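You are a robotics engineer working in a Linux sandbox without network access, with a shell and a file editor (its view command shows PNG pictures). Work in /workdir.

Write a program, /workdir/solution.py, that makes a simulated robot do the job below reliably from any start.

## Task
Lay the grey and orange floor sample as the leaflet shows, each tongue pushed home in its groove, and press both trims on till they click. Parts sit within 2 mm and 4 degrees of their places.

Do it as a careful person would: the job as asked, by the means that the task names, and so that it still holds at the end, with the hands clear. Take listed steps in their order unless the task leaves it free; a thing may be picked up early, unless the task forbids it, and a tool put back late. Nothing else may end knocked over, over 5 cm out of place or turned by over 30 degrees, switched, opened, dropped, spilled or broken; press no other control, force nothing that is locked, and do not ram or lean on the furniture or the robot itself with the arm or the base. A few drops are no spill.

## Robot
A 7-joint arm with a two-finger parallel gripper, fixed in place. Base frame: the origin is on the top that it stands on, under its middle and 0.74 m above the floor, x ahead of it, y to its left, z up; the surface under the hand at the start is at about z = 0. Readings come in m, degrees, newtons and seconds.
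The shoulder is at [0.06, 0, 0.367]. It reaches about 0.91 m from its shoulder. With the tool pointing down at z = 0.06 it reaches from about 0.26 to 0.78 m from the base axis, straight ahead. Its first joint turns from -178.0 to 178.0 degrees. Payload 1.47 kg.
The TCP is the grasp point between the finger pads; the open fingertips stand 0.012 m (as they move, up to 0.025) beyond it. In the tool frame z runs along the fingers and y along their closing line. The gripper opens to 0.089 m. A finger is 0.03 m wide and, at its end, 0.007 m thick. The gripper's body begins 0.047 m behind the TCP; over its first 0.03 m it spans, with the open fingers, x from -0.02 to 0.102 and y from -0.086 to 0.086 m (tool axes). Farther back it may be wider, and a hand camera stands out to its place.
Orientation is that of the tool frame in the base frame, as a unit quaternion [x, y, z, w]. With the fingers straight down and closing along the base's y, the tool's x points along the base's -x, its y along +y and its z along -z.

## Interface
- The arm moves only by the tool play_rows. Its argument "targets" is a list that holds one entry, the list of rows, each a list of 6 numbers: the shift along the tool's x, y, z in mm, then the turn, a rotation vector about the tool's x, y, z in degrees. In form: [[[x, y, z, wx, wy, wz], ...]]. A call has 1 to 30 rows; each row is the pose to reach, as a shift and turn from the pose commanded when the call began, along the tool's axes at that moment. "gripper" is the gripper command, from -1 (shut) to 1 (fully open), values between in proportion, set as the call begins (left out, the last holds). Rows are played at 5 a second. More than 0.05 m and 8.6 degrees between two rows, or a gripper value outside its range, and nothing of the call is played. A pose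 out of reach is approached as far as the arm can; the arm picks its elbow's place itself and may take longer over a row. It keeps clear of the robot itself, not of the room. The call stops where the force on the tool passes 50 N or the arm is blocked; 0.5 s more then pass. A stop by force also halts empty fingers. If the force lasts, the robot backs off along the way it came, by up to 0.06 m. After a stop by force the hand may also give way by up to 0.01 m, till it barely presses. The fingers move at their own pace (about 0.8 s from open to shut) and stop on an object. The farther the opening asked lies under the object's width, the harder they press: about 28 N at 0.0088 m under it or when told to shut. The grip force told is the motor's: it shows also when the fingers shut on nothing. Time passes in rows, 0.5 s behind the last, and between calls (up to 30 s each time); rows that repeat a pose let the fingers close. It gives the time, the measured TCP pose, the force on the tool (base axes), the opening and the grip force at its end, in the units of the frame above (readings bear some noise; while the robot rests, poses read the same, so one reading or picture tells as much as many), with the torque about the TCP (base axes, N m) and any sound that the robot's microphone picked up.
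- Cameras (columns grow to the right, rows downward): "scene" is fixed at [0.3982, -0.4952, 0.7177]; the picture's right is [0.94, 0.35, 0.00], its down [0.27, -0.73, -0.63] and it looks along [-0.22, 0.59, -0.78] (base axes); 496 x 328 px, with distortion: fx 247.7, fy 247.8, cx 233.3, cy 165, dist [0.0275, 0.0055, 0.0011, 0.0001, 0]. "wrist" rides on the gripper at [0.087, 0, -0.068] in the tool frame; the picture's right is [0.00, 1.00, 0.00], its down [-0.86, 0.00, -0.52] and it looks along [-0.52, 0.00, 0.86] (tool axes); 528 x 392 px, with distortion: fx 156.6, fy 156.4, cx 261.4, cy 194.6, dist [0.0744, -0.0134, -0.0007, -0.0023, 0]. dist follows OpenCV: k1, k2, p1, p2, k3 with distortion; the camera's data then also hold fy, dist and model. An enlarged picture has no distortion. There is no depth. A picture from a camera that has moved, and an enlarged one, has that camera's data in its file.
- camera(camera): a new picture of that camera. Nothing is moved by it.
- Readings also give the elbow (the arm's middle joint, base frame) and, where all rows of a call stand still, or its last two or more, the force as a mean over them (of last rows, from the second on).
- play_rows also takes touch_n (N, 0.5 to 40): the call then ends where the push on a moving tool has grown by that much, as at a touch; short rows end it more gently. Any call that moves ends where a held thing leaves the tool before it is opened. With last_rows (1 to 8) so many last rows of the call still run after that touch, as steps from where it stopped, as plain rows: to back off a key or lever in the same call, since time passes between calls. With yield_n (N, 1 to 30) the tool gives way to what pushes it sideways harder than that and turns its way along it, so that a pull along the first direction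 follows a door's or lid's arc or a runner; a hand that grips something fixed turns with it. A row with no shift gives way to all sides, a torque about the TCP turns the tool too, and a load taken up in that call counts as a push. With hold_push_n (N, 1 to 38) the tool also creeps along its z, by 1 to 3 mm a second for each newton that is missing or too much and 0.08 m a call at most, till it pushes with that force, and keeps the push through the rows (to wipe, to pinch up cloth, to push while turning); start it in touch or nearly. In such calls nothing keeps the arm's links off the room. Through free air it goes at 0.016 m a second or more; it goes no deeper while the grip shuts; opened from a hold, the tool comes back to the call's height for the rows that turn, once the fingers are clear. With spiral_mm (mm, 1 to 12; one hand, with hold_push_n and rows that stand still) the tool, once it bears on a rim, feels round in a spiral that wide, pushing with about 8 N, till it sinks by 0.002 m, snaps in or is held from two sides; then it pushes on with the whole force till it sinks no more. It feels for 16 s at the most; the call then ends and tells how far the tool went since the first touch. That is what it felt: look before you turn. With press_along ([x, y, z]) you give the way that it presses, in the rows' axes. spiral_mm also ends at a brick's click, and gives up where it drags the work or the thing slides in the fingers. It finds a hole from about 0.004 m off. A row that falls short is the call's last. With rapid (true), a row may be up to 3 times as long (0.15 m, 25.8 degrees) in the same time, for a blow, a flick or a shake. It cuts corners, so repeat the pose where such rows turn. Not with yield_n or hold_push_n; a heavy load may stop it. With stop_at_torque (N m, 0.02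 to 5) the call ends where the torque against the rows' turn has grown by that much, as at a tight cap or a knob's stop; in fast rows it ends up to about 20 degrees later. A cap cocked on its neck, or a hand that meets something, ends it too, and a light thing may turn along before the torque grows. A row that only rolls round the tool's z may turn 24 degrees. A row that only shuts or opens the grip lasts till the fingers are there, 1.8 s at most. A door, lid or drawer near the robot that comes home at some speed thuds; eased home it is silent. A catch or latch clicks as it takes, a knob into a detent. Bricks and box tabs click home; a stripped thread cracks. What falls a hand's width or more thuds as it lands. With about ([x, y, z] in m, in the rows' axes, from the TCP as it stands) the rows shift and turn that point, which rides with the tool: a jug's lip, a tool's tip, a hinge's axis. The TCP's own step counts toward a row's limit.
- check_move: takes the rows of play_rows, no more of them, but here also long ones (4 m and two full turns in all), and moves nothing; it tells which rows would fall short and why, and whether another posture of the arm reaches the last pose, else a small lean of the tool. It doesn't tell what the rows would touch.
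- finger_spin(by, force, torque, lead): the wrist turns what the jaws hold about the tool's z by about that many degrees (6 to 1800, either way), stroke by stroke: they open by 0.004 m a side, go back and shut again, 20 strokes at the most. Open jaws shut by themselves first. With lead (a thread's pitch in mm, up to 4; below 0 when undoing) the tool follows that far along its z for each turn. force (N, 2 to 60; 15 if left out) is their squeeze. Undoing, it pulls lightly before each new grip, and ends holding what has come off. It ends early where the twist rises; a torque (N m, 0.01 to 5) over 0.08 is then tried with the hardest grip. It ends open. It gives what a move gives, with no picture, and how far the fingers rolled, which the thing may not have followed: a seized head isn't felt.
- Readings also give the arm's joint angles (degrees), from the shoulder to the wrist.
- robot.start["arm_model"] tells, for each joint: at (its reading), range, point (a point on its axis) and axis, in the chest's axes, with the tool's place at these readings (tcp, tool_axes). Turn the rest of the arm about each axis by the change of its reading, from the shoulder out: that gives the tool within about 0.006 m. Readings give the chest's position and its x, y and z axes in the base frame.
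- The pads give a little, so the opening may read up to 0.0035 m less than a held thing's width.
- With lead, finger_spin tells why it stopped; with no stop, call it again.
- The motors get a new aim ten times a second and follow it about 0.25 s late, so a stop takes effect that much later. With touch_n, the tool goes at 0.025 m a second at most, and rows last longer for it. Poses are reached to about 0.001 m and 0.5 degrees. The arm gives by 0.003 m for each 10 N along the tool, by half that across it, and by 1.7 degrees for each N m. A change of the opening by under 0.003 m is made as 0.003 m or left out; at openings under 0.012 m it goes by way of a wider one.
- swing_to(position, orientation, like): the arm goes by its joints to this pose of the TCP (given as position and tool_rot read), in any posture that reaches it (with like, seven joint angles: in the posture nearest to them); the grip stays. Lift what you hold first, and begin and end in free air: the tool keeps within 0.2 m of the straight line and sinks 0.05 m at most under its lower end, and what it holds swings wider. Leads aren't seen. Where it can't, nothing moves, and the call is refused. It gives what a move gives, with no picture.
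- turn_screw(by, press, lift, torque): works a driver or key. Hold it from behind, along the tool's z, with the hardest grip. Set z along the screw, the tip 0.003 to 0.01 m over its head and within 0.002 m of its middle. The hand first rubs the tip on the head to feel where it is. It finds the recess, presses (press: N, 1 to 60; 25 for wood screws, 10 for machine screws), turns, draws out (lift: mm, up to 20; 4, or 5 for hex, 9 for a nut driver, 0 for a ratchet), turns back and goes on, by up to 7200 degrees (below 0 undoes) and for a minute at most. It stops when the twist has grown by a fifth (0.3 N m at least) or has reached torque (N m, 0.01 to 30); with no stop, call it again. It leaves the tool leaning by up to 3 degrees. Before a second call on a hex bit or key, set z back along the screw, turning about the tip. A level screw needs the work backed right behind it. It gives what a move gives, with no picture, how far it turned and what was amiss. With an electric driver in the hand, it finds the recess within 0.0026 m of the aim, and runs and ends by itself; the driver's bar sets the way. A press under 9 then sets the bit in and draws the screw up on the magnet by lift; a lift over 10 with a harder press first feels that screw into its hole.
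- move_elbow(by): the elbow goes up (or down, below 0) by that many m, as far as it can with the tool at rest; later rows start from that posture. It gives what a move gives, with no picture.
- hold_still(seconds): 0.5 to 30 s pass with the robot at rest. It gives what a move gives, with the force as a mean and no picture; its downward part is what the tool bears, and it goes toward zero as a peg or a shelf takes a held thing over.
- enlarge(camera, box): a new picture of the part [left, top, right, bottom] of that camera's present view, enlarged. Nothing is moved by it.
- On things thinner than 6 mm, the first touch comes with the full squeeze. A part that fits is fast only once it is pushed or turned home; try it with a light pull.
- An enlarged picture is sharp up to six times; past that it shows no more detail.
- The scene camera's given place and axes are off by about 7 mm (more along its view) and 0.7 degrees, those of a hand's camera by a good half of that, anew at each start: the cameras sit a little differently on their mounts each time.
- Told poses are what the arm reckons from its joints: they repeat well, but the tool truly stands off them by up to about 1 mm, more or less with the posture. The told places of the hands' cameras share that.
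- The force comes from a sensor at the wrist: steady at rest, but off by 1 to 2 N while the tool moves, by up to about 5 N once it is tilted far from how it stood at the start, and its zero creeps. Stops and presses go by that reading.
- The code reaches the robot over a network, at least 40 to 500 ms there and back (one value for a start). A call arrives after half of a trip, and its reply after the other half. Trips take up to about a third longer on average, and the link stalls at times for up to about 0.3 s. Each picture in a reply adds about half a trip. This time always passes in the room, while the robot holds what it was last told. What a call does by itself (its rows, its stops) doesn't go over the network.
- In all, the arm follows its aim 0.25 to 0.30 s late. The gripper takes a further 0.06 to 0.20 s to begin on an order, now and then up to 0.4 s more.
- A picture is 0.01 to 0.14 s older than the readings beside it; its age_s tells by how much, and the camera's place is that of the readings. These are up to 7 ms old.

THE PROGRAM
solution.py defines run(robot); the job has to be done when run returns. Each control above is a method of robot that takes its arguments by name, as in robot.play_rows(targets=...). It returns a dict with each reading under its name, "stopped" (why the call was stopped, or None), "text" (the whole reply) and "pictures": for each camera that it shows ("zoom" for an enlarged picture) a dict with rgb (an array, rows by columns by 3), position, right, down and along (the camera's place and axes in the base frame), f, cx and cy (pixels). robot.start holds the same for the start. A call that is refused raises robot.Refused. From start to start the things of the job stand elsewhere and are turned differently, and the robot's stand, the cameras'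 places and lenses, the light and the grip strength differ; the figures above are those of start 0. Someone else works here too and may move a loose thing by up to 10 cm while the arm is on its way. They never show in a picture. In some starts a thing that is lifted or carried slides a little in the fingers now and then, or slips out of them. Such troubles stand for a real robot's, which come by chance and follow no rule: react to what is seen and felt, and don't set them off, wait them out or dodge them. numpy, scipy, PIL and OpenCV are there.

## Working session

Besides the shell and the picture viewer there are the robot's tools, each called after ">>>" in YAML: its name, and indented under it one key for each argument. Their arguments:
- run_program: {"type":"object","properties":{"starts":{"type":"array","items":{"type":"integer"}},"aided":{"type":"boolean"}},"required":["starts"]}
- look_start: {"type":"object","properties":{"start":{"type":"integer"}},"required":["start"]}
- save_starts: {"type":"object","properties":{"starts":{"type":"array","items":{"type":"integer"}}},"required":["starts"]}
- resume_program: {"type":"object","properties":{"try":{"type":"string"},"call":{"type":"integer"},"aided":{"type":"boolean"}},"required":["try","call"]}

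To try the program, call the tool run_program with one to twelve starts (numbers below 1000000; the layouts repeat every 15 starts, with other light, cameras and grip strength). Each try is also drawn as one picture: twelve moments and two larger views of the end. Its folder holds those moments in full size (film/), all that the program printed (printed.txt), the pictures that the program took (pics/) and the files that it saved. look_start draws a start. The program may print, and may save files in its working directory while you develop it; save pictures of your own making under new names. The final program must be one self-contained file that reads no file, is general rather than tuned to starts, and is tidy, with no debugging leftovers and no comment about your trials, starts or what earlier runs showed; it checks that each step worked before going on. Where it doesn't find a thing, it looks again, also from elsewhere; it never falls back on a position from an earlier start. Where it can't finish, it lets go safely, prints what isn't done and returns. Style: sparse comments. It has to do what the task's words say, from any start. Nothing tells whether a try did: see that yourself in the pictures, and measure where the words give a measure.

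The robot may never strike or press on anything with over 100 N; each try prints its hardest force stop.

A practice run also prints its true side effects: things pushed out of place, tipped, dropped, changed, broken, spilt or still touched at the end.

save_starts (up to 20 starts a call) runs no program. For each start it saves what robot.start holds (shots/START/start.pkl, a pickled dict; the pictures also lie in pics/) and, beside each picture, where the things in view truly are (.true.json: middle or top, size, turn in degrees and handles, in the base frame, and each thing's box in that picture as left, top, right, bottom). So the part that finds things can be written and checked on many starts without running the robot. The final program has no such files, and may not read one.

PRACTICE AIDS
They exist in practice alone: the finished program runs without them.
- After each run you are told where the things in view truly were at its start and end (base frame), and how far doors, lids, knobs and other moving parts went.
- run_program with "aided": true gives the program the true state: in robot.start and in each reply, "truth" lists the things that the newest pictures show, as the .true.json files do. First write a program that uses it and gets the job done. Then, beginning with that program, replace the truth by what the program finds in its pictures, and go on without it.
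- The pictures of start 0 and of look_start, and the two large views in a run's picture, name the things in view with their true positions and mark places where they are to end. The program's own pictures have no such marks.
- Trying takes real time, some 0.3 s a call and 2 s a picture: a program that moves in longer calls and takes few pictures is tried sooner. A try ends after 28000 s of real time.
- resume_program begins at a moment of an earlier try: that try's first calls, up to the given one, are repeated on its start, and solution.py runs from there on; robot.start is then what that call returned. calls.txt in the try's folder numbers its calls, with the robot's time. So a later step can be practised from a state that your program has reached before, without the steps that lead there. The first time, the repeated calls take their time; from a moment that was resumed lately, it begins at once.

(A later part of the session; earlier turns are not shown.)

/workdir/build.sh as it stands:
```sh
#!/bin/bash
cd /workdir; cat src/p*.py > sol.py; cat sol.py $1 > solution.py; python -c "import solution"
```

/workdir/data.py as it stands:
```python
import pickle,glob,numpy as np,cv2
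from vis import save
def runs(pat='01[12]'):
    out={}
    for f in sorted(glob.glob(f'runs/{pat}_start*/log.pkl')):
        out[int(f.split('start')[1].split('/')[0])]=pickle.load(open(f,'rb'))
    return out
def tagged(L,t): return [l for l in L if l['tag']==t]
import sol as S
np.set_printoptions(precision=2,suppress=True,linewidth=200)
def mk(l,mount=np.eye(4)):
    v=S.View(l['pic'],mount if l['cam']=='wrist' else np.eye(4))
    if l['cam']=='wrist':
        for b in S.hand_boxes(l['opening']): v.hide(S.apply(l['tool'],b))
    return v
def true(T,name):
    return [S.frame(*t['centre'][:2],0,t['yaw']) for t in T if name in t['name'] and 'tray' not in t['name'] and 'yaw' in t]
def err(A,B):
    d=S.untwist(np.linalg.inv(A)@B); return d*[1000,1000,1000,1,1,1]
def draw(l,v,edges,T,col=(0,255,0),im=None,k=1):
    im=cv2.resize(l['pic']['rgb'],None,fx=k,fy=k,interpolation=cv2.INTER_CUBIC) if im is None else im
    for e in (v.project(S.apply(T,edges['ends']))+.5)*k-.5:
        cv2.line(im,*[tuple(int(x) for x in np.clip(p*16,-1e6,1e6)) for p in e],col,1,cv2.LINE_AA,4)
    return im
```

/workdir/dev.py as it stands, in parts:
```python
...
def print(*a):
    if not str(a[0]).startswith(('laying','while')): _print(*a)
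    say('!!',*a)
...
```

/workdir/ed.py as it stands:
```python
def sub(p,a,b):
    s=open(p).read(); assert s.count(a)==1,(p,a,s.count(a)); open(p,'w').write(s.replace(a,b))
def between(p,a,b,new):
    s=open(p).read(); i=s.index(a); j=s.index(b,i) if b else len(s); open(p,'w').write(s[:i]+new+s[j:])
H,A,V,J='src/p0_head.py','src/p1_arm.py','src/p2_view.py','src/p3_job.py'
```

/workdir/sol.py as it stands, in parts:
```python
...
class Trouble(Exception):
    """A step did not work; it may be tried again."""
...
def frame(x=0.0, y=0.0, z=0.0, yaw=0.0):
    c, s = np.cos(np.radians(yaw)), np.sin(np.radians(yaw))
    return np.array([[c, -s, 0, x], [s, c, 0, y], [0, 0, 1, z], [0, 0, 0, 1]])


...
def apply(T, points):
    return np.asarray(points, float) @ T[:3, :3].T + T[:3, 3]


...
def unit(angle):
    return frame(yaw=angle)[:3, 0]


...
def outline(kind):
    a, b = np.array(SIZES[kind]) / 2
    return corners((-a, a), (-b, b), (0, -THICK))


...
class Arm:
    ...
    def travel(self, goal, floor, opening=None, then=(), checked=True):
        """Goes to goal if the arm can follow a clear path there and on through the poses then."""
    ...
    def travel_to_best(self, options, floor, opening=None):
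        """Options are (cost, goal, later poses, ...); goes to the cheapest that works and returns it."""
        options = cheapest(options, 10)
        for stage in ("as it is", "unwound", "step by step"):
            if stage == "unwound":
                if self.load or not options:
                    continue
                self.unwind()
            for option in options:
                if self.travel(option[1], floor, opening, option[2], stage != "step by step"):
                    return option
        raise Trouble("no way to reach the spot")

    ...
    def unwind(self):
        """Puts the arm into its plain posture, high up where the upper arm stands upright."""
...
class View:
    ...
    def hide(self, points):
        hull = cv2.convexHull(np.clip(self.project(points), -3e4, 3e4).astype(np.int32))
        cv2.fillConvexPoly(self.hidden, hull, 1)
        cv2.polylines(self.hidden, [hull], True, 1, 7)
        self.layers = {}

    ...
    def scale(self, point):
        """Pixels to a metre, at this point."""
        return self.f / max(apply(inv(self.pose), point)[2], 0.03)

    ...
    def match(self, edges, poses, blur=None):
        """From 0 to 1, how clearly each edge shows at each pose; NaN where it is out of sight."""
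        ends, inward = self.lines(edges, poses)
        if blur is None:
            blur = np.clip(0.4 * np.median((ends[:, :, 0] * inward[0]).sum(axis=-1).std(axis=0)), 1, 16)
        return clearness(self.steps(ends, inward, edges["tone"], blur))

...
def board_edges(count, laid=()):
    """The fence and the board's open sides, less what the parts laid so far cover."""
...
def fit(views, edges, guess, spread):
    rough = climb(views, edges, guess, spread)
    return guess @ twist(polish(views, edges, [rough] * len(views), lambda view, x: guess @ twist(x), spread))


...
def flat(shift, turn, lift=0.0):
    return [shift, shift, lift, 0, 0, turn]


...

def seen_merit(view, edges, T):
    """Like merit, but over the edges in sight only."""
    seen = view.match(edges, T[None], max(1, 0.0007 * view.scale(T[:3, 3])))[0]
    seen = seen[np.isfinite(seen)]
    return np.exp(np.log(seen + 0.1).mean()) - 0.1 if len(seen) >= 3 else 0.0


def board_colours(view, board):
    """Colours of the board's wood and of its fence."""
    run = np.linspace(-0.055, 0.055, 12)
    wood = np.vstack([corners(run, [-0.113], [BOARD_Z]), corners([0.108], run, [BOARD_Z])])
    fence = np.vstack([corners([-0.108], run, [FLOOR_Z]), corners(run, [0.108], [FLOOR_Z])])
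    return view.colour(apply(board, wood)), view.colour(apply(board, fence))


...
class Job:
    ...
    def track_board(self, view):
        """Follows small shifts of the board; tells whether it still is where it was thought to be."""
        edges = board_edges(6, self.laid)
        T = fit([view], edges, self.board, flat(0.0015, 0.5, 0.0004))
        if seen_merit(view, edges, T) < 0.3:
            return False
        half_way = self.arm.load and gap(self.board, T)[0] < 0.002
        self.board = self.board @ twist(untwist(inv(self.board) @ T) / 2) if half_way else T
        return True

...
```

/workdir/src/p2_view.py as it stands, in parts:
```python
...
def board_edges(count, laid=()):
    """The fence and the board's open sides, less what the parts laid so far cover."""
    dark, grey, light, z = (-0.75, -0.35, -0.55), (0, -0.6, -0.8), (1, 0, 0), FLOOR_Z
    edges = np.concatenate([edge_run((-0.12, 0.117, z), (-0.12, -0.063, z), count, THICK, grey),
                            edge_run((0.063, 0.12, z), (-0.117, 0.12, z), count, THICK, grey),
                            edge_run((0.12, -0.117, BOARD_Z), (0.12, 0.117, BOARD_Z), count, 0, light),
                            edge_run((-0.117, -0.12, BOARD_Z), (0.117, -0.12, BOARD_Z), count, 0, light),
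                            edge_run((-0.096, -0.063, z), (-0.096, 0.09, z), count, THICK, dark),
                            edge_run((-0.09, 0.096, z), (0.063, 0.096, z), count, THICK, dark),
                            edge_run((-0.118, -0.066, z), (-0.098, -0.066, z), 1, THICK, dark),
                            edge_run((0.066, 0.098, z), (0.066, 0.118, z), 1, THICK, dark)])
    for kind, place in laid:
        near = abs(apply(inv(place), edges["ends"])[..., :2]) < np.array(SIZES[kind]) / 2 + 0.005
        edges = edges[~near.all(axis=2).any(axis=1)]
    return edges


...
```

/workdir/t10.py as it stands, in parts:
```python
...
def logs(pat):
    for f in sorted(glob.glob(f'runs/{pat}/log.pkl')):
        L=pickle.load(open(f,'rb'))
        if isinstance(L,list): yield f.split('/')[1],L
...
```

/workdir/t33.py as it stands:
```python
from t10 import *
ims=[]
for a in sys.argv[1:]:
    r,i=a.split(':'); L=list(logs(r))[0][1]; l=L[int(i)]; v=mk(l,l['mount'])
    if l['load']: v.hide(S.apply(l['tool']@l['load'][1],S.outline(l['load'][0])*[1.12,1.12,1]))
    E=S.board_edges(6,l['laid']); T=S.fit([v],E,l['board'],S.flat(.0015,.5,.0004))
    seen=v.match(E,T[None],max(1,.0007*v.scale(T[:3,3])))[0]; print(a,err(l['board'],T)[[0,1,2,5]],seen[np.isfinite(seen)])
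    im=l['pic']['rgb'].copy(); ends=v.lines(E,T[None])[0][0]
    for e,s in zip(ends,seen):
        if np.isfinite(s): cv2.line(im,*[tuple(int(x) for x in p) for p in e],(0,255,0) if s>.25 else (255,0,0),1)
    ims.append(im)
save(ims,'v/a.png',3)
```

View /workdir/v/a.png

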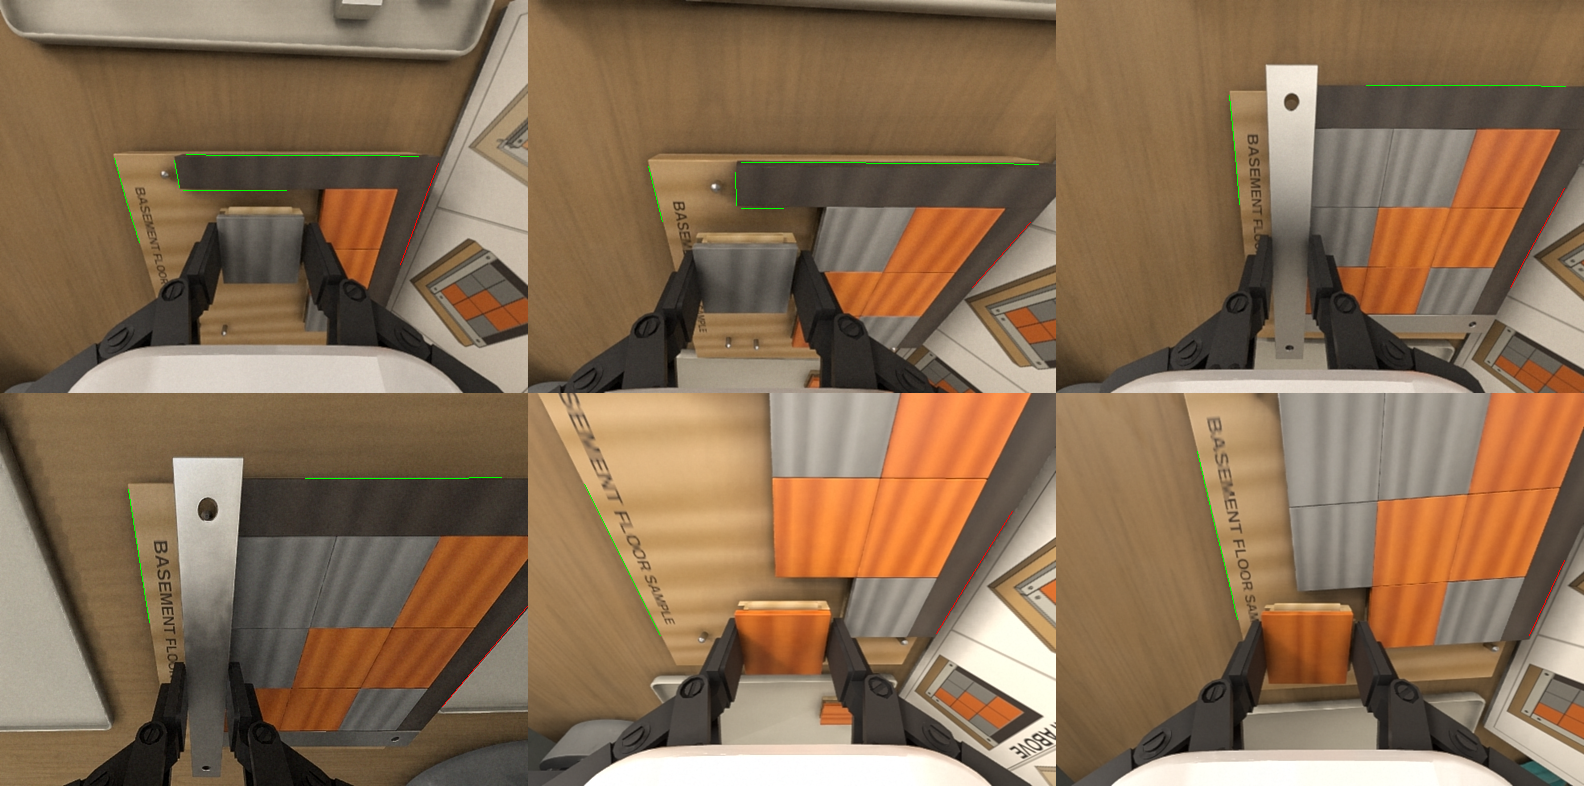

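```bash
cd /workdir && cat > t34.py <<'E'
from t10 import *
def edges(n,laid,tone):
    E=S.board_edges(n,laid); m=(abs(E['tone']-np.float32([0,-.6,-.8])).max(1)<1e-6); E['tone'][m]=tone; return E
R={}
for name,L in logs('024*'):
    for i,l in enumerate(L):
        if l['tag'].endswith('.board') and not l['tag'].startswith('calib'):
            v=mk(l,l['mount'])
            if l['load']: v.hide(S.apply(l['tool']@l['load'][1],S.outline(l['load'][0])*[1.12,1.12,1]))
            for tone in ((0,-.6,-.8),(-.3,-.55,-.75)):
                E=edges(6,l['laid'],tone); T=S.fit([v],E,l['board'],S.flat(.0015,.5,.0004))
                E2=S.seen_merit(v,E,T)
                off=l['board']@S.frame(.02,.015); Tb=S.fit([v],E,off,S.flat(.0015,.5,.0004))
                R.setdefault((bool(l['load']),tone),[]).append([E2,*abs(err(l['board'],T)[[0,1,5]]),S.seen_merit(v,E,Tb)])
for k,x in R.items(): print(k,len(x)); print(np.percentile(x,(0,2,10,50,90,98,100),axis=0).T)
E
python t34.py
```

```text
(True, (0, -0.6, -0.8)) 167
[[0.16 0.2  0.26 0.49 0.6  0.65 0.73]
 [0.   0.   0.01 0.19 0.99 1.72 2.48]
 [0.   0.   0.01 0.17 0.62 1.54 2.69]
 [0.   0.   0.01 0.04 0.13 0.33 0.71]
 [0.   0.   0.01 0.06 0.16 0.27 0.43]]
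(True, (-0.3, -0.55, -0.75)) 167
[[0.2  0.25 0.34 0.52 0.62 0.67 0.73]
 [0.   0.   0.   0.18 0.69 1.71 2.04]
 [0.   0.   0.01 0.17 0.62 1.24 1.95]
 [0.   0.   0.01 0.03 0.13 0.25 0.44]
 [0.   0.   0.01 0.06 0.18 0.28 0.35]]
(False, (0, -0.6, -0.8)) 145
[[0.45 0.48 0.51 0.54 0.58 0.6  0.61]
 [0.   0.01 0.02 0.16 0.49 1.01 1.72]
 [0.   0.01 0.04 0.15 0.42 0.67 1.59]
 [0.   0.   0.   0.02 0.08 0.16 0.36]
 [0.03 0.04 0.05 0.06 0.09 0.11 0.12]]
(False, (-0.3, -0.55, -0.75)) 145
[[0.46 0.48 0.51 0.56 0.6  0.63 0.65]
 [0.   0.   0.03 0.16 0.53 1.02 1.84]
 [0.   0.01 0.02 0.16 0.42 0.58 1.61]
 [0.   0.   0.   0.02 0.07 0.17 0.36]
 [0.01 0.04 0.05 0.06 0.09 0.11 0.11]]
```

```bash
cd /workdir && sed -i 's/(0, -0.6, -0.8), (1, 0, 0), FLOOR_Z/(-0.3, -0.55, -0.75), (1, 0, 0), FLOOR_Z/' src/p2_view.py && ./build.sh dev.py && cat > t35.py <<'E'
from t10 import *
out=[]
for name,L in logs('024*'):
    for i,l in enumerate(L):
        if l['tag'].endswith('.board') and l['load']:
            v=mk(l,l['mount']); v.hide(S.apply(l['tool']@l['load'][1],S.outline(l['load'][0])*[1.12,1.12,1]))
            E=S.board_edges(6,l['laid']); T=S.fit([v],E,l['board'],S.flat(.0015,.5,.0004))
            if S.seen_merit(v,E,T)<.32: out.append(f'{name}:{i}')
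print(' '.join(out[::2][:6]))
E
python t33.py $(python t35.py)
```

```text
024_start35:32 [0.41 0.17 0.07 0.03] [0.13 0.14 0.37 0.38 0.39 0.38 0.39 0.5  0.77 0.   0.  ]
024_start35:87 [0.57 0.25 0.05 0.08] [0.   0.   0.   0.   0.45 0.44 0.44 0.49 0.53 0.76 0.76]
024_start37:85 [ 0.17 -0.76  0.03  0.07] [0.01 0.   0.   0.   0.63 0.67 0.65 0.53 0.61 0.62 0.68 0.68 0.65]
024_start40:52 [-0.    0.07  0.1   0.08] [0.41 0.03 0.   0.   0.66 0.69 0.68 0.67]
024_start41:36 [0.55 0.13 0.02 0.13] [0.06 0.   0.   0.44 0.46 0.47 0.49 0.48 0.54 0.76 0.   0.  ]
024_start41:91 [-0.04  0.56  0.09 -0.04] [0.11 0.01 0.   0.28 0.5  0.5  0.5  0.55 0.5  0.73 0.75]
```

View /workdir/v/a.png

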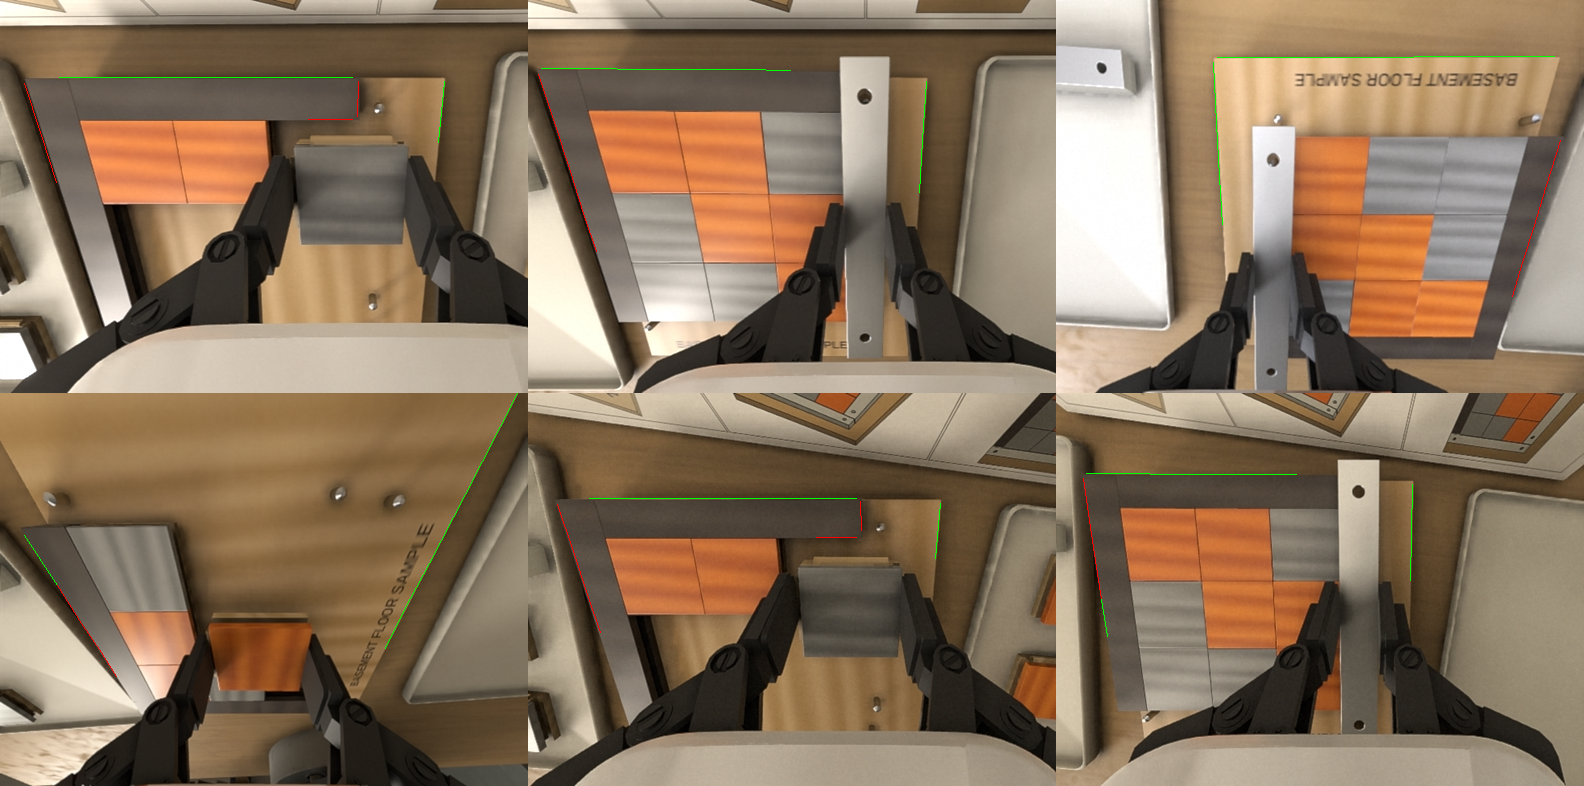

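```bash
cd /workdir && cat > t34.py <<'E'
from t10 import *
R=[];rg=np.random.default_rng(0)
def med(v,E,T):
    s=v.match(E,T[None],max(1,.0007*v.scale(T[:3,3])))[0]; s=s[np.isfinite(s)]
    return (np.percentile(s,45),s.mean()) if len(s)>2 else (0,0)
for name,L in logs('02[24]*'):
    for i,l in enumerate(L):
        if l['tag'].endswith('.board') and l['load']:
            v=mk(l,l['mount']); v.hide(S.apply(l['tool']@l['load'][1],S.outline(l['load'][0])*[1.12,1.12,1]))
            E=S.board_edges(6,l['laid']); row=[]
            for off in (S.frame(),S.frame(*(rg.uniform(.015,.08)*S.unit(rg.uniform(0,360)))[:2],0,rg.normal()*3)):
                T=S.fit([v],E,l['board']@off,S.flat(.0015,.5,.0004)); row+=[S.seen_merit(v,E,T),*med(v,E,T)]
            R.append(row)
print(len(R)); print(np.percentile(R,(0,1,2,5,10,50,90,95,98,100),axis=0).T)
E
python t34.py
```

```text
260
[[ 0.2   0.25  0.27  0.3   0.34  0.52  0.61  0.63  0.67  0.73]
 [ 0.29  0.36  0.4   0.43  0.47  0.52  0.65  0.67  0.69  0.75]
 [ 0.31  0.35  0.36  0.39  0.42  0.54  0.62  0.64  0.67  0.73]
 [-0.   -0.    0.    0.    0.    0.03  0.14  0.22  0.32  0.53]
 [ 0.    0.    0.    0.    0.    0.    0.08  0.27  0.49  0.54]
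 [ 0.    0.    0.    0.    0.01  0.05  0.24  0.3   0.41  0.53]]
```

```bash
cd /workdir && python - <<'E'
from ed import *
between(V,'def seen_merit(','def board_colours','''def in_sight(view, edges, T):
    """How clearly each edge shows that is in sight; nothing counts where too few are."""
    seen = view.match(edges, T[None], max(1, 0.0007 * view.scale(T[:3, 3])))[0]
    return seen[np.isfinite(seen)] if np.isfinite(seen).sum() >= 3 else np.zeros(1)


def seen_merit(view, edges, T):
    return np.exp(np.log(in_sight(view, edges, T) + 0.1).mean()) - 0.1


''')
sub(J,'''        if seen_merit(view, edges, T) < 0.3:
            return False''','''        if np.percentile(in_sight(view, edges, T), 45) < 0.3:
            return False''')
between(A,'        for stage in ("as it is"','        raise Trouble("no way','''        for stage in ("as it is", "unwound", "step by step"):
            if stage == "unwound" and options and not self.load:
                self.unwind()
            for option in options:
                worth_trying = stage != "as it is" or option[0] < options[0][0] + 0.9
                if worth_trying and self.travel(option[1], floor, opening, option[2], stage != "step by step"):
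                    return option
''')
E
./build.sh dev.py
```

```text
(no output)
```

>>> run_program:
  starts: [45,47,48,49,50,51,52,54,55,56,58,68]
  aided: true

```text
start 45: the program ran to its end; ended at 938 s after 662 calls; force stops 0; side effects: none; picture: runs/025_start45/film.png
truly, at the start (base frame, m): sample board middle [0.398, 0.088, 0.017], turned 48.0 degrees; orange floor block middle [0.241, -0.097, 0.011], turned -135.0 degrees; orange floor block middle [0.168, -0.165, 0.011], turned -45.0 degrees; grey floor block middle [0.651, 0.314, 0.011], turned -135.0 degrees; grey floor block middle [0.58, 0.243, 0.011], turned -135.0 degrees; orange floor block middle [0.304, -0.165, 0.011], turned 135.0 degrees; orange floor block middle [0.299, -0.33, 0.011], turned 23.0 degrees; grey floor block middle [0.714, 0.25, 0.011], turned -45.0 degrees; grey floor block middle [0.646, 0.177, 0.011], turned -135.0 degrees; orange floor block middle [0.37, -0.231, 0.011], turned 135.0 degrees; long edge trim middle [0.728, 0.163, 0.011], turned -135.0 degrees; short edge trim middle [0.765, 0.126, 0.011], turned -45.0 degrees; floor sample leaflet middle [0.669, -0.183, 0.133], turned -135.0 degrees; trim tray middle [0.679, 0.212, 0.006], turned -135.0 degrees; block tray middle [0.269, -0.198, 0.006], turned -135.0 degrees
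truly, at the end (base frame, m): sample board middle [0.398, 0.088, 0.017], turned 48.0 degrees; orange floor block middle [0.334, 0.123, 0.027], turned 48.0 degrees; orange floor block middle [0.298, 0.083, 0.027], turned 48.0 degrees; grey floor block middle [0.338, 0.047, 0.027], turned 48.0 degrees; grey floor block middle [0.415, 0.051, 0.027], turned 48.0 degrees; orange floor block middle [0.374, 0.087, 0.027], turned 48.0 degrees; orange floor block middle [0.451, 0.092, 0.027], turned 48.0 degrees; grey floor block middle [0.37, 0.164, 0.027], turned 48.0 degrees; grey floor block middle [0.379, 0.011, 0.027], turned 48.0 degrees; orange floor block middle [0.41, 0.127, 0.027], turned 48.0 degrees; long edge trim middle [0.447, 0.025, 0.027], turned -132.0 degrees; short edge trim middle [0.431, 0.165, 0.027], turned -132.0 degrees; block tray middle [0.269, -0.198, 0.006], turned -135.0 degrees; trim tray middle [0.679, 0.212, 0.006], turned -135.0 degrees; floor sample leaflet middle [0.669, -0.183, 0.133], turned -135.0 degrees
The floor sample is laid and both trims have clicked on.
cpu 33

start 47: the program ran to its end; ended at 1029 s after 690 calls; force stops 0; side effects: none; picture: runs/025_start47/film.png
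truly, at the start (base frame, m): sample board middle [0.508, 0.01, 0.017], turned -133.0 degrees; orange floor block middle [0.276, -0.061, 0.011], turned -135.0 degrees; orange floor block middle [0.242, -0.188, 0.011], turned 94.0 degrees; grey floor block middle [0.686, 0.349, 0.011], turned -135.0 degrees; grey floor block middle [0.615, 0.278, 0.011], turned -135.0 degrees; orange floor block middle [0.339, -0.13, 0.011], turned 135.0 degrees; orange floor block middle [0.294, -0.264, 0.011], turned -28.0 degrees; grey floor block middle [0.774, 0.307, 0.011], turned -67.0 degrees; grey floor block middle [0.681, 0.212, 0.011], turned -135.0 degrees; orange floor block middle [0.405, -0.195, 0.011], turned 135.0 degrees; long edge trim middle [0.764, 0.198, 0.011], turned -135.0 degrees; short edge trim middle [0.8, 0.162, 0.011], turned -45.0 degrees; floor sample leaflet middle [0.688, -0.156, 0.133], turned -135.0 degrees; block tray middle [0.304, -0.163, 0.006], turned -135.0 degrees
truly, at the end (base frame, m): sample board middle [0.508, 0.01, 0.017], turned -133.0 degrees; orange floor block middle [0.609, 0.014, 0.027], turned -133.0 degrees; orange floor block middle [0.572, -0.026, 0.027], turned -133.0 degrees; grey floor block middle [0.569, 0.051, 0.027], turned -133.0 degrees; grey floor block middle [0.493, 0.048, 0.027], turned -133.0 degrees; orange floor block middle [0.532, 0.011, 0.027], turned -133.0 degrees; orange floor block middle [0.495, -0.028, 0.027], turned -133.0 degrees; grey floor block middle [0.535, -0.065, 0.027], turned -133.0 degrees; grey floor block middle [0.53, 0.088, 0.027], turned -133.0 degrees; orange floor block middle [0.456, 0.009, 0.027], turned -133.0 degrees; long edge trim middle [0.461, 0.075, 0.027], turned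 -133.0 degrees; short edge trim middle [0.474, -0.065, 0.027], turned -133.0 degrees; floor sample leaflet middle [0.688, -0.156, 0.133], turned -135.0 degrees; block tray middle [0.304, -0.163, 0.006], turned -135.0 degrees; trim tray middle [0.714, 0.248, 0.006], turned -135.0 degrees
The floor sample is laid and both trims have clicked on.
cpu 33

start 48: the program ran to its end; ended at 984 s after 606 calls; force stops 0; side effects: none; picture: runs/025_start48/film.png
truly, at the start (base frame, m): sample board middle [0.549, 0.031, 0.017], turned 40.0 degrees; orange floor block middle [0.714, 0.203, 0.011], turned 45.0 degrees; orange floor block middle [0.787, 0.271, 0.011], turned 135.0 degrees; grey floor block middle [0.313, -0.225, 0.011], turned 46.0 degrees; grey floor block middle [0.383, -0.153, 0.011], turned 46.0 degrees; orange floor block middle [0.651, 0.271, 0.011], turned -45.0 degrees; orange floor block middle [0.648, 0.397, 0.011], turned 175.0 degrees; grey floor block middle [0.249, -0.163, 0.011], turned 136.0 degrees; grey floor block middle [0.317, -0.089, 0.011], turned 46.0 degrees; orange floor block middle [0.585, 0.337, 0.011], turned -45.0 degrees; long edge trim middle [0.234, -0.076, 0.011], turned 46.0 degrees; short edge trim middle [0.197, -0.039, 0.011], turned 136.0 degrees; floor sample leaflet middle [0.29, 0.29, 0.133], turned 45.0 degrees; trim tray middle [0.284, -0.124, 0.006], turned 46.0 degrees; block tray middle [0.686, 0.304, 0.006], turned 45.0 degrees
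truly, at the end (base frame, m): sample board middle [0.549, 0.031, 0.017], turned 40.0 degrees; orange floor block middle [0.525, 0.033, 0.027], turned 40.0 degrees; orange floor block middle [0.449, 0.04, 0.027], turned 40.0 degrees; grey floor block middle [0.518, -0.043, 0.027], turned 40.0 degrees; grey floor block middle [0.56, -0.009, 0.027], turned 40.0 degrees; orange floor block middle [0.567, 0.067, 0.027], turned 40.0 degrees; orange floor block middle [0.49, 0.074, 0.027], turned 40.0 degrees; grey floor block middle [0.533, 0.109, 0.027], turned 40.0 degrees; grey floor block middle [0.483, -0.002, 0.027], turned 40.0 degrees; orange floor block middle [0.601, 0.026, 0.027], turned 40.0 degrees; long edge trim middle [0.587, -0.04, 0.027], turned 40.0 degrees; short edge trim middle [0.592, 0.101, 0.027], turned 40.0 degrees; trim tray middle [0.284, -0.124, 0.006], turned 46.0 degrees; floor sample leaflet middle [0.29, 0.29, 0.133], turned 45.0 degrees; block tray middle [0.686, 0.304, 0.006], turned 45.0 degrees
The floor sample is laid and both trims have clicked on.
cpu 33

start 49: the program ran to its end; ended at 864 s after 669 calls; force stops 0; side effects: none; picture: runs/025_start49/film.png
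truly, at the start (base frame, m): sample board middle [0.388, -0.278, 0.017], turned -105.0 degrees; orange floor block middle [0.152, -0.239, 0.011], turned 180.0 degrees; orange floor block middle [0.02, -0.436, 0.011], turned 171.0 degrees; grey floor block middle [0.735, -0.23, 0.011], turned 180.0 degrees; grey floor block middle [0.635, -0.229, 0.011], turned 180.0 degrees; orange floor block middle [0.148, -0.332, 0.011], turned 90.0 degrees; orange floor block middle [0.052, -0.332, 0.011], turned 180.0 degrees; grey floor block middle [0.718, -0.311, 0.011], turned 175.0 degrees; grey floor block middle [0.634, -0.322, 0.011], turned 180.0 degrees; orange floor block middle [0.148, -0.425, 0.011], turned 90.0 degrees; long edge trim middle [0.682, -0.391, 0.011], turned 180.0 degrees; short edge trim middle [0.682, -0.443, 0.011], turned -90.0 degrees; block tray middle [0.1, -0.33, 0.006], turned 180.0 degrees; floor sample leaflet middle [0.367, -0.603, 0.133], turned -180.0 degrees
truly, at the end (base frame, m): sample board middle [0.388, -0.278, 0.017], turned -105.0 degrees; orange floor block middle [0.475, -0.228, 0.027], turned -105.0 degrees; orange floor block middle [0.342, -0.304, 0.027], turned -105.0 degrees; grey floor block middle [0.422, -0.213, 0.027], turned -105.0 degrees; grey floor block middle [0.356, -0.252, 0.027], turned -105.0 degrees; orange floor block middle [0.408, -0.266, 0.027], turned -105.0 degrees; orange floor block middle [0.461, -0.28, 0.027], turned -105.0 degrees; grey floor block middle [0.447, -0.332, 0.027], turned -105.0 degrees; grey floor block middle [0.37, -0.199, 0.027], turned -105.0 degrees; orange floor block middle [0.394, -0.318, 0.027], turned -105.0 degrees; long edge trim middle [0.315, -0.243, 0.027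], turned 75.0 degrees; short edge trim middle [0.393, -0.361, 0.027], turned -105.0 degrees; floor sample leaflet middle [0.367, -0.603, 0.133], turned -180.0 degrees; trim tray middle [0.683, -0.321, 0.006], turned 180.0 degrees; block tray middle [0.1, -0.33, 0.006], turned 180.0 degrees
The floor sample is laid and both trims have clicked on.
cpu 33

start 50: the program ran to its end; ended at 828 s after 621 calls; force stops 0; side effects: none; picture: runs/025_start50/film.png
truly, at the start (base frame, m): sample board middle [0.387, -0.3, 0.017], turned 179.0 degrees; orange floor block middle [0.152, -0.189, 0.011], turned 180.0 degrees; orange floor block middle [0.042, -0.253, 0.011], turned 7.0 degrees; grey floor block middle [0.732, -0.189, 0.011], turned 180.0 degrees; grey floor block middle [0.632, -0.189, 0.011], turned 180.0 degrees; orange floor block middle [0.148, -0.282, 0.011], turned 90.0 degrees; orange floor block middle [0.027, -0.338, 0.011], turned 115.0 degrees; grey floor block middle [0.749, -0.28, 0.011], turned -144.0 degrees; grey floor block middle [0.632, -0.282, 0.011], turned 180.0 degrees; orange floor block middle [0.148, -0.375, 0.011], turned 90.0 degrees; long edge trim middle [0.68, -0.35, 0.011], turned -180.0 degrees; short edge trim middle [0.68, -0.402, 0.011], turned -90.0 degrees; floor sample leaflet middle [0.374, -0.55, 0.133], turned 180.0 degrees; block tray middle [0.1, -0.28, 0.006], turned 180.0 degrees
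truly, at the end (base frame, m): sample board middle [0.387, -0.3, 0.017], turned 179.0 degrees; orange floor block middle [0.457, -0.372, 0.027], turned 179.0 degrees; orange floor block middle [0.403, -0.372, 0.027], turned 179.0 degrees; grey floor block middle [0.458, -0.318, 0.027], turned 179.0 degrees; grey floor block middle [0.404, -0.263, 0.027], turned 179.0 degrees; orange floor block middle [0.404, -0.318, 0.027], turned 179.0 degrees; orange floor block middle [0.349, -0.317, 0.027], turned 179.0 degrees; grey floor block middle [0.349, -0.371, 0.027], turned 179.0 degrees; grey floor block middle [0.458, -0.264, 0.027], turned 179.0 degrees; orange floor block middle [0.35, -0.263, 0.027], turned 179.0 degrees; long edge trim middle [0.403, -0.222, 0.027], turned 180.0 degrees; short edge trim middle [0.308, -0.327, 0.027], turned 179.0 degrees; floor sample leaflet middle [0.374, -0.55, 0.133], turned 180.0 degrees; block tray middle [0.1, -0.28, 0.006], turned 180.0 degrees; trim tray middle [0.68, -0.28, 0.006], turned -180.0 degrees
The floor sample is laid and both trims have clicked on.
cpu 33

start 51: the program ran to its end; ended at 857 s after 641 calls; force stops 0; side effects: none; picture: runs/025_start51/film.png
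truly, at the start (base frame, m): sample board middle [0.371, -0.345, 0.017], turned -175.0 degrees; orange floor block middle [0.152, -0.239, 0.011], turned 180.0 degrees; orange floor block middle [0.052, -0.235, 0.011], turned -90.0 degrees; grey floor block middle [0.732, -0.239, 0.011], turned 180.0 degrees; grey floor block middle [0.632, -0.239, 0.011], turned 180.0 degrees; orange floor block middle [0.148, -0.332, 0.011], turned 90.0 degrees; orange floor block middle [0.067, -0.364, 0.011], turned 102.0 degrees; grey floor block middle [0.714, -0.322, 0.011], turned -54.0 degrees; grey floor block middle [0.632, -0.332, 0.011], turned 180.0 degrees; orange floor block middle [0.148, -0.425, 0.011], turned 90.0 degrees; long edge trim middle [0.68, -0.4, 0.011], turned 180.0 degrees; short edge trim middle [0.68, -0.452, 0.011], turned -90.0 degrees; floor sample leaflet middle [0.39, -0.6, 0.133], turned 180.0 degrees; block tray middle [0.1, -0.33, 0.006], turned 180.0 degrees; trim tray middle [0.68, -0.33, 0.006], turned 180.0 degrees
truly, at the end (base frame, m): sample board middle [0.371, -0.345, 0.017], turned -175.0 degrees; orange floor block middle [0.394, -0.414, 0.027], turned -175.0 degrees; orange floor block middle [0.448, -0.41, 0.027], turned -175.0 degrees; grey floor block middle [0.444, -0.356, 0.027], turned -175.0 degrees; grey floor block middle [0.385, -0.307, 0.027], turned -175.0 degrees; orange floor block middle [0.39, -0.36, 0.027], turned -175.0 degrees; orange floor block middle [0.336, -0.365, 0.027], turned -175.0 degrees; grey floor block middle [0.341, -0.419, 0.027], turned -175.0 degrees; grey floor block middle [0.439, -0.302, 0.027], turned -175.0 degrees; orange floor block middle [0.331, -0.311, 0.027], turned -175.0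 degrees; long edge trim middle [0.38, -0.265, 0.027], turned -175.0 degrees; short edge trim middle [0.295, -0.378, 0.027], turned -175.0 degrees; floor sample leaflet middle [0.39, -0.6, 0.133], turned 180.0 degrees; block tray middle [0.1, -0.33, 0.006], turned 180.0 degrees; trim tray middle [0.68, -0.33, 0.006], turned 180.0 degrees
The floor sample is laid and both trims have clicked on.
cpu 34

start 52: the program ran to its end; ended at 1013 s after 790 calls; force stops 0; side effects: none; picture: runs/025_start52/film.png
truly, at the start (base frame, m): sample board middle [0.382, -0.248, 0.017], turned 4.0 degrees; orange floor block middle [0.152, -0.189, 0.011], turned 180.0 degrees; orange floor block middle [0.052, -0.185, 0.011], turned -90.0 degrees; grey floor block middle [0.732, -0.189, 0.011], turned 180.0 degrees; grey floor block middle [0.632, -0.189, 0.011], turned 180.0 degrees; orange floor block middle [0.148, -0.282, 0.011], turned 90.0 degrees; orange floor block middle [0.016, -0.35, 0.011], turned 130.0 degrees; grey floor block middle [0.732, -0.278, 0.011], turned -90.0 degrees; grey floor block middle [0.632, -0.282, 0.011], turned 180.0 degrees; orange floor block middle [0.148, -0.375, 0.011], turned 90.0 degrees; long edge trim middle [0.68, -0.35, 0.011], turned 180.0 degrees; short edge trim middle [0.68, -0.402, 0.011], turned -90.0 degrees; block tray middle [0.1, -0.28, 0.006], turned 180.0 degrees; teal t-shirt middle [-0.039, -0.569, 0.035], its own corners (two of the hem, then the upper outer ends) [[-0.099, -0.593, 0.001], [-0.048, -0.546, 0.001], [0.067, -0.58, 0.001], [-0.015, -0.608, 0.001]], the middle of its top edge [-0.023, -0.59, 0.077], 17% lying open; floor sample leaflet middle [0.367, -0.555, 0.133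], turned -180.0 degrees
truly, at the end (base frame, m): sample board middle [0.382, -0.248, 0.017], turned 4.0 degrees; orange floor block middle [0.307, -0.182, 0.027], turned 4.0 degrees; orange floor block middle [0.361, -0.178, 0.027], turned 4.0 degrees; grey floor block middle [0.31, -0.236, 0.027], turned 4.0 degrees; grey floor block middle [0.368, -0.286, 0.027], turned 4.0 degrees; orange floor block middle [0.364, -0.232, 0.027], turned 4.0 degrees; orange floor block middle [0.418, -0.229, 0.027], turned 4.0 degrees; grey floor block middle [0.415, -0.175, 0.027], turned 4.0 degrees; grey floor block middle [0.314, -0.29, 0.027], turned 4.0 degrees; orange floor block middle [0.422, -0.283, 0.027], turned 4.0 degrees; long edge trim middle [0.372, -0.328, 0.027], turned -176.0 degrees; short edge trim middle [0.459, -0.216, 0.027], turned -176.0 degrees; floor sample leaflet middle [0.367, -0.555, 0.133], turned -180.0 degrees; block tray middle [0.1, -0.28, 0.006], turned 180.0 degrees; trim tray middle [0.68, -0.28, 0.006], turned 180.0 degrees
The floor sample is laid and both trims have clicked on.
cpu 49

start 54: the program ran to its end; ended at 1006 s after 671 calls; force stops 0; side effects: none; picture: runs/025_start54/film.png
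truly, at the start (base frame, m): sample board middle [0.391, -0.338, 0.017], turned -82.0 degrees; orange floor block middle [0.152, -0.239, 0.011], turned 180.0 degrees; orange floor block middle [0.052, -0.235, 0.011], turned -90.0 degrees; grey floor block middle [0.732, -0.239, 0.011], turned -180.0 degrees; grey floor block middle [0.632, -0.239, 0.011], turned -180.0 degrees; orange floor block middle [0.148, -0.332, 0.011], turned 90.0 degrees; orange floor block middle [0.016, -0.343, 0.011], turned -20.0 degrees; grey floor block middle [0.773, -0.317, 0.011], turned 0.0 degrees; grey floor block middle [0.632, -0.332, 0.011], turned -180.0 degrees; orange floor block middle [0.148, -0.425, 0.011], turned 90.0 degrees; long edge trim middle [0.68, -0.4, 0.011], turned -180.0 degrees; short edge trim middle [0.68, -0.452, 0.011], turned -90.0 degrees; teal t-shirt middle [-0.039, -0.619, 0.035], its own corners (two of the hem, then the upper outer ends) [[-0.099, -0.643, 0.001], [-0.048, -0.596, 0.001], [0.067, -0.63, 0.001], [-0.014, -0.658, 0.001]], the middle of its top edge [-0.023, -0.64, 0.077], 17% lying open; block tray middle [0.1, -0.33, 0.006], turned 180.0 degrees; floor sample leaflet middle [0.39, -0.6, 0.133], turned -180.0 degrees
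truly, at the end (base frame, m): sample board middle [0.391, -0.338, 0.017], turned -82.0 degrees; orange floor block middle [0.459, -0.312, 0.027], turned -82.0 degrees; orange floor block middle [0.452, -0.258, 0.027], turned -82.0 degrees; grey floor block middle [0.398, -0.266, 0.027], turned -82.0 degrees; grey floor block middle [0.352, -0.327, 0.027], turned -82.0 degrees; orange floor block middle [0.406, -0.319, 0.027], turned -82.0 degrees; orange floor block middle [0.413, -0.373, 0.027], turned -82.0 degrees; grey floor block middle [0.467, -0.366, 0.027], turned -82.0 degrees; grey floor block middle [0.345, -0.273, 0.027], turned -82.0 degrees; orange floor block middle [0.36, -0.381, 0.027], turned -82.0 degrees; long edge trim middle [0.311, -0.334, 0.027], turned 98.0 degrees; short edge trim middle [0.429, -0.413, 0.027], turned -82.0 degrees; floor sample leaflet middle [0.39, -0.6, 0.133], turned -180.0 degrees; trim tray middle [0.68, -0.33, 0.006], turned -180.0 degrees; block tray middle [0.1, -0.33, 0.006], turned -180.0 degrees
The floor sample is laid and both trims have clicked on.
cpu 39

start 55: the program ran to its end; ended at 1109 s after 640 calls; force stops 0; side effects: none; picture: runs/025_start55/film.png
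truly, at the start (base frame, m): sample board middle [0.308, -0.178, 0.017], turned -53.0 degrees; orange floor block middle [0.064, -0.274, 0.011], turned -135.0 degrees; orange floor block middle [-0.009, -0.342, 0.011], turned -45.0 degrees; grey floor block middle [0.474, 0.137, 0.011], turned -135.0 degrees; grey floor block middle [0.403, 0.066, 0.011], turned -135.0 degrees; orange floor block middle [0.127, -0.342, 0.011], turned 135.0 degrees; orange floor block middle [0.057, -0.454, 0.011], turned -177.0 degrees; grey floor block middle [0.537, 0.073, 0.011], turned -45.0 degrees; grey floor block middle [0.469, 0.0, 0.011], turned -135.0 degrees; orange floor block middle [0.193, -0.408, 0.011], turned 135.0 degrees; long edge trim middle [0.552, -0.014, 0.011], turned -135.0 degrees; short edge trim middle [0.588, -0.051, 0.011], turned -45.0 degrees; trim tray middle [0.502, 0.036, 0.006], turned -135.0 degrees; floor sample leaflet middle [0.492, -0.359, 0.133], turned -135.0 degrees
truly, at the end (base frame, m): sample board middle [0.308, -0.178, 0.017], turned -53.0 degrees; orange floor block middle [0.322, -0.078, 0.027], turned -53.0 degrees; orange floor block middle [0.312, -0.154, 0.027], turned -53.0 degrees; grey floor block middle [0.269, -0.187, 0.027], turned -53.0 degrees; grey floor block middle [0.388, -0.164, 0.027], turned -53.0 degrees; orange floor block middle [0.355, -0.121, 0.027], turned -53.0 degrees; orange floor block middle [0.302, -0.23, 0.027], turned -53.0 degrees; grey floor block middle [0.236, -0.144, 0.027], turned -53.0 degrees; grey floor block middle [0.279, -0.111, 0.027], turned -53.0 degrees; orange floor block middle [0.345, -0.197, 0.027], turned -53.0 degrees; long edge trim middle [0.237, -0.214, 0.027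], turned 127.0 degrees; short edge trim middle [0.378, -0.224, 0.027], turned -53.0 degrees; floor sample leaflet middle [0.492, -0.359, 0.133], turned -135.0 degrees; trim tray middle [0.502, 0.036, 0.006], turned -135.0 degrees; block tray middle [0.092, -0.375, 0.006], turned -135.0 degrees
The floor sample is laid and both trims have clicked on.
cpu 39

start 56: the program ran to its end; ended at 1033 s after 650 calls; force stops 0; side effects: none; picture: runs/025_start56/film.png
truly, at the start (base frame, m): sample board middle [0.383, -0.349, 0.017], turned -173.0 degrees; orange floor block middle [0.152, -0.239, 0.011], turned 180.0 degrees; orange floor block middle [0.061, -0.426, 0.011], turned -132.0 degrees; grey floor block middle [0.732, -0.239, 0.011], turned 180.0 degrees; grey floor block middle [0.632, -0.239, 0.011], turned 180.0 degrees; orange floor block middle [0.148, -0.332, 0.011], turned 90.0 degrees; orange floor block middle [0.052, -0.332, 0.011], turned 180.0 degrees; grey floor block middle [0.732, -0.328, 0.011], turned -90.0 degrees; grey floor block middle [0.632, -0.332, 0.011], turned 180.0 degrees; orange floor block middle [0.148, -0.425, 0.011], turned 90.0 degrees; long edge trim middle [0.68, -0.4, 0.011], turned -180.0 degrees; short edge trim middle [0.68, -0.452, 0.011], turned -90.0 degrees; floor sample leaflet middle [0.356, -0.6, 0.133], turned 179.0 degrees; block tray middle [0.1, -0.33, 0.006], turned 180.0 degrees; teal t-shirt middle [-0.039, -0.619, 0.035], its own corners (two of the hem, then the upper outer ends) [[-0.099, -0.643, 0.001], [-0.048, -0.596, 0.001], [0.067, -0.63, 0.001], [-0.014, -0.658, 0.001]], the middle of its top edge [-0.023, -0.64, 0.077], 17% lying open
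truly, at the end (base frame, m): sample board middle [0.383, -0.349, 0.017], turned -173.0 degrees; orange floor block middle [0.462, -0.411, 0.027], turned -173.0 degrees; orange floor block middle [0.348, -0.37, 0.027], turned -173.0 degrees; grey floor block middle [0.456, -0.357, 0.027], turned -173.0 degrees; grey floor block middle [0.396, -0.31, 0.027], turned -173.0 degrees; orange floor block middle [0.402, -0.364, 0.027], turned -173.0 degrees; orange floor block middle [0.408, -0.417, 0.027], turned -173.0 degrees; grey floor block middle [0.354, -0.424, 0.027], turned -173.0 degrees; grey floor block middle [0.449, -0.304, 0.027], turned -173.0 degrees; orange floor block middle [0.342, -0.316, 0.027], turned -173.0 degrees; long edge trim middle [0.389, -0.269, 0.027], turned -173.0 degrees; short edge trim middle [0.308, -0.385, 0.027], turned -173.0 degrees; floor sample leaflet middle [0.356, -0.6, 0.133], turned 179.0 degrees; block tray middle [0.1, -0.33, 0.006], turned -180.0 degrees; trim tray middle [0.68, -0.33, 0.006], turned 180.0 degrees
The floor sample is laid and both trims have clicked on.
cpu 33

start 58: the program ran to its end; ended at 1222 s after 784 calls; force stops 0; side effects: none; picture: runs/025_start58/film.png
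truly, at the start (base frame, m): sample board middle [0.379, -0.294, 0.017], turned 178.0 degrees; orange floor block middle [0.152, -0.189, 0.011], turned 180.0 degrees; orange floor block middle [0.052, -0.185, 0.011], turned -90.0 degrees; grey floor block middle [0.732, -0.189, 0.011], turned 180.0 degrees; grey floor block middle [0.632, -0.189, 0.011], turned 180.0 degrees; orange floor block middle [0.148, -0.282, 0.011], turned 90.0 degrees; orange floor block middle [0.055, -0.37, 0.011], turned -109.0 degrees; grey floor block middle [0.732, -0.278, 0.011], turned -90.0 degrees; grey floor block middle [0.632, -0.282, 0.011], turned 180.0 degrees; orange floor block middle [0.148, -0.375, 0.011], turned 90.0 degrees; long edge trim middle [0.68, -0.35, 0.011], turned -180.0 degrees; short edge trim middle [0.68, -0.402, 0.011], turned -90.0 degrees; floor sample leaflet middle [0.39, -0.55, 0.133], turned -180.0 degrees
truly, at the end (base frame, m): sample board middle [0.379, -0.295, 0.017], turned 178.0 degrees; orange floor block middle [0.447, -0.368, 0.027], turned 178.0 degrees; orange floor block middle [0.393, -0.366, 0.027], turned 178.0 degrees; grey floor block middle [0.45, -0.314, 0.027], turned 178.0 degrees; grey floor block middle [0.398, -0.258, 0.027], turned 178.0 degrees; orange floor block middle [0.396, -0.312, 0.027], turned 178.0 degrees; orange floor block middle [0.341, -0.31, 0.027], turned 178.0 degrees; grey floor block middle [0.339, -0.364, 0.027], turned 178.0 degrees; grey floor block middle [0.452, -0.26, 0.027], turned 178.0 degrees; orange floor block middle [0.343, -0.256, 0.027], turned 178.0 degrees; long edge trim middle [0.398, -0.216, 0.027], turned 178.0 degrees; short edge trim middle [0.3, -0.318, 0.027], turned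 178.0 degrees; floor sample leaflet middle [0.39, -0.55, 0.133], turned -180.0 degrees; block tray middle [0.1, -0.28, 0.006], turned -180.0 degrees; trim tray middle [0.68, -0.28, 0.006], turned 180.0 degrees
The floor sample is laid and both trims have clicked on.
cpu 61

start 68: the program ran to its end; ended at 872 s after 677 calls; force stops 0; side effects: none; picture: runs/025_start68/film.png
truly, at the start (base frame, m): sample board middle [0.339, -0.245, 0.017], turned 168.0 degrees; orange floor block middle [0.102, -0.189, 0.011], turned 180.0 degrees; orange floor block middle [0.002, -0.185, 0.011], turned -90.0 degrees; grey floor block middle [0.689, -0.18, 0.011], turned 178.0 degrees; grey floor block middle [0.589, -0.177, 0.011], turned 178.0 degrees; orange floor block middle [0.098, -0.282, 0.011], turned 90.0 degrees; orange floor block middle [0.01, -0.349, 0.011], turned 167.0 degrees; grey floor block middle [0.662, -0.261, 0.011], turned -169.0 degrees; grey floor block middle [0.586, -0.27, 0.011], turned 178.0 degrees; orange floor block middle [0.098, -0.375, 0.011], turned 90.0 degrees; long edge trim middle [0.632, -0.34, 0.011], turned 178.0 degrees; short edge trim middle [0.63, -0.392, 0.011], turned -92.0 degrees; teal t-shirt middle [-0.089, -0.569, 0.035], its own corners (two of the hem, then the upper outer ends) [[-0.149, -0.593, 0.001], [-0.098, -0.546, 0.001], [0.017, -0.58, 0.001], [-0.065, -0.608, 0.001]], the middle of its top edge [-0.073, -0.59, 0.077], 17% lying open; floor sample leaflet middle [0.34, -0.55, 0.133], turned 180.0 degrees; block tray middle [0.05, -0.28, 0.006], turned 180.0 degrees; polisher switch middle [0.249, -0.89, 0.21], turned to -24.0 degrees (shut -24.0, open 24.0)
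truly, at the end (base frame, m): sample board middle [0.339, -0.245, 0.017], turned 168.0 degrees; orange floor block middle [0.394, -0.33, 0.027], turned 168.0 degrees; orange floor block middle [0.341, -0.318, 0.027], turned 168.0 degrees; grey floor block middle [0.405, -0.277, 0.027], turned 168.0 degrees; grey floor block middle [0.364, -0.213, 0.027], turned 168.0 degrees; orange floor block middle [0.352, -0.265, 0.027], turned 168.0 degrees; orange floor block middle [0.299, -0.254, 0.027], turned 168.0 degrees; grey floor block middle [0.288, -0.307, 0.027], turned 168.0 degrees; grey floor block middle [0.417, -0.224, 0.027], turned 168.0 degrees; orange floor block middle [0.311, -0.201, 0.027], turned 168.0 degrees; long edge trim middle [0.371, -0.171, 0.027], turned 168.0 degrees; short edge trim middle [0.257, -0.255, 0.027], turned 168.0 degrees; floor sample leaflet middle [0.34, -0.55, 0.133], turned 180.0 degrees; block tray middle [0.05, -0.28, 0.006], turned 180.0 degrees; trim tray middle [0.634, -0.27, 0.006], turned 178.0 degrees
truly, parts that move: polisher switch turns from -24 (shut) to 24 (open) degrees: -24 at the start, -24 to -24 on the way, -24 at the end
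The floor sample is laid and both trims have clicked on.
cpu 43
```

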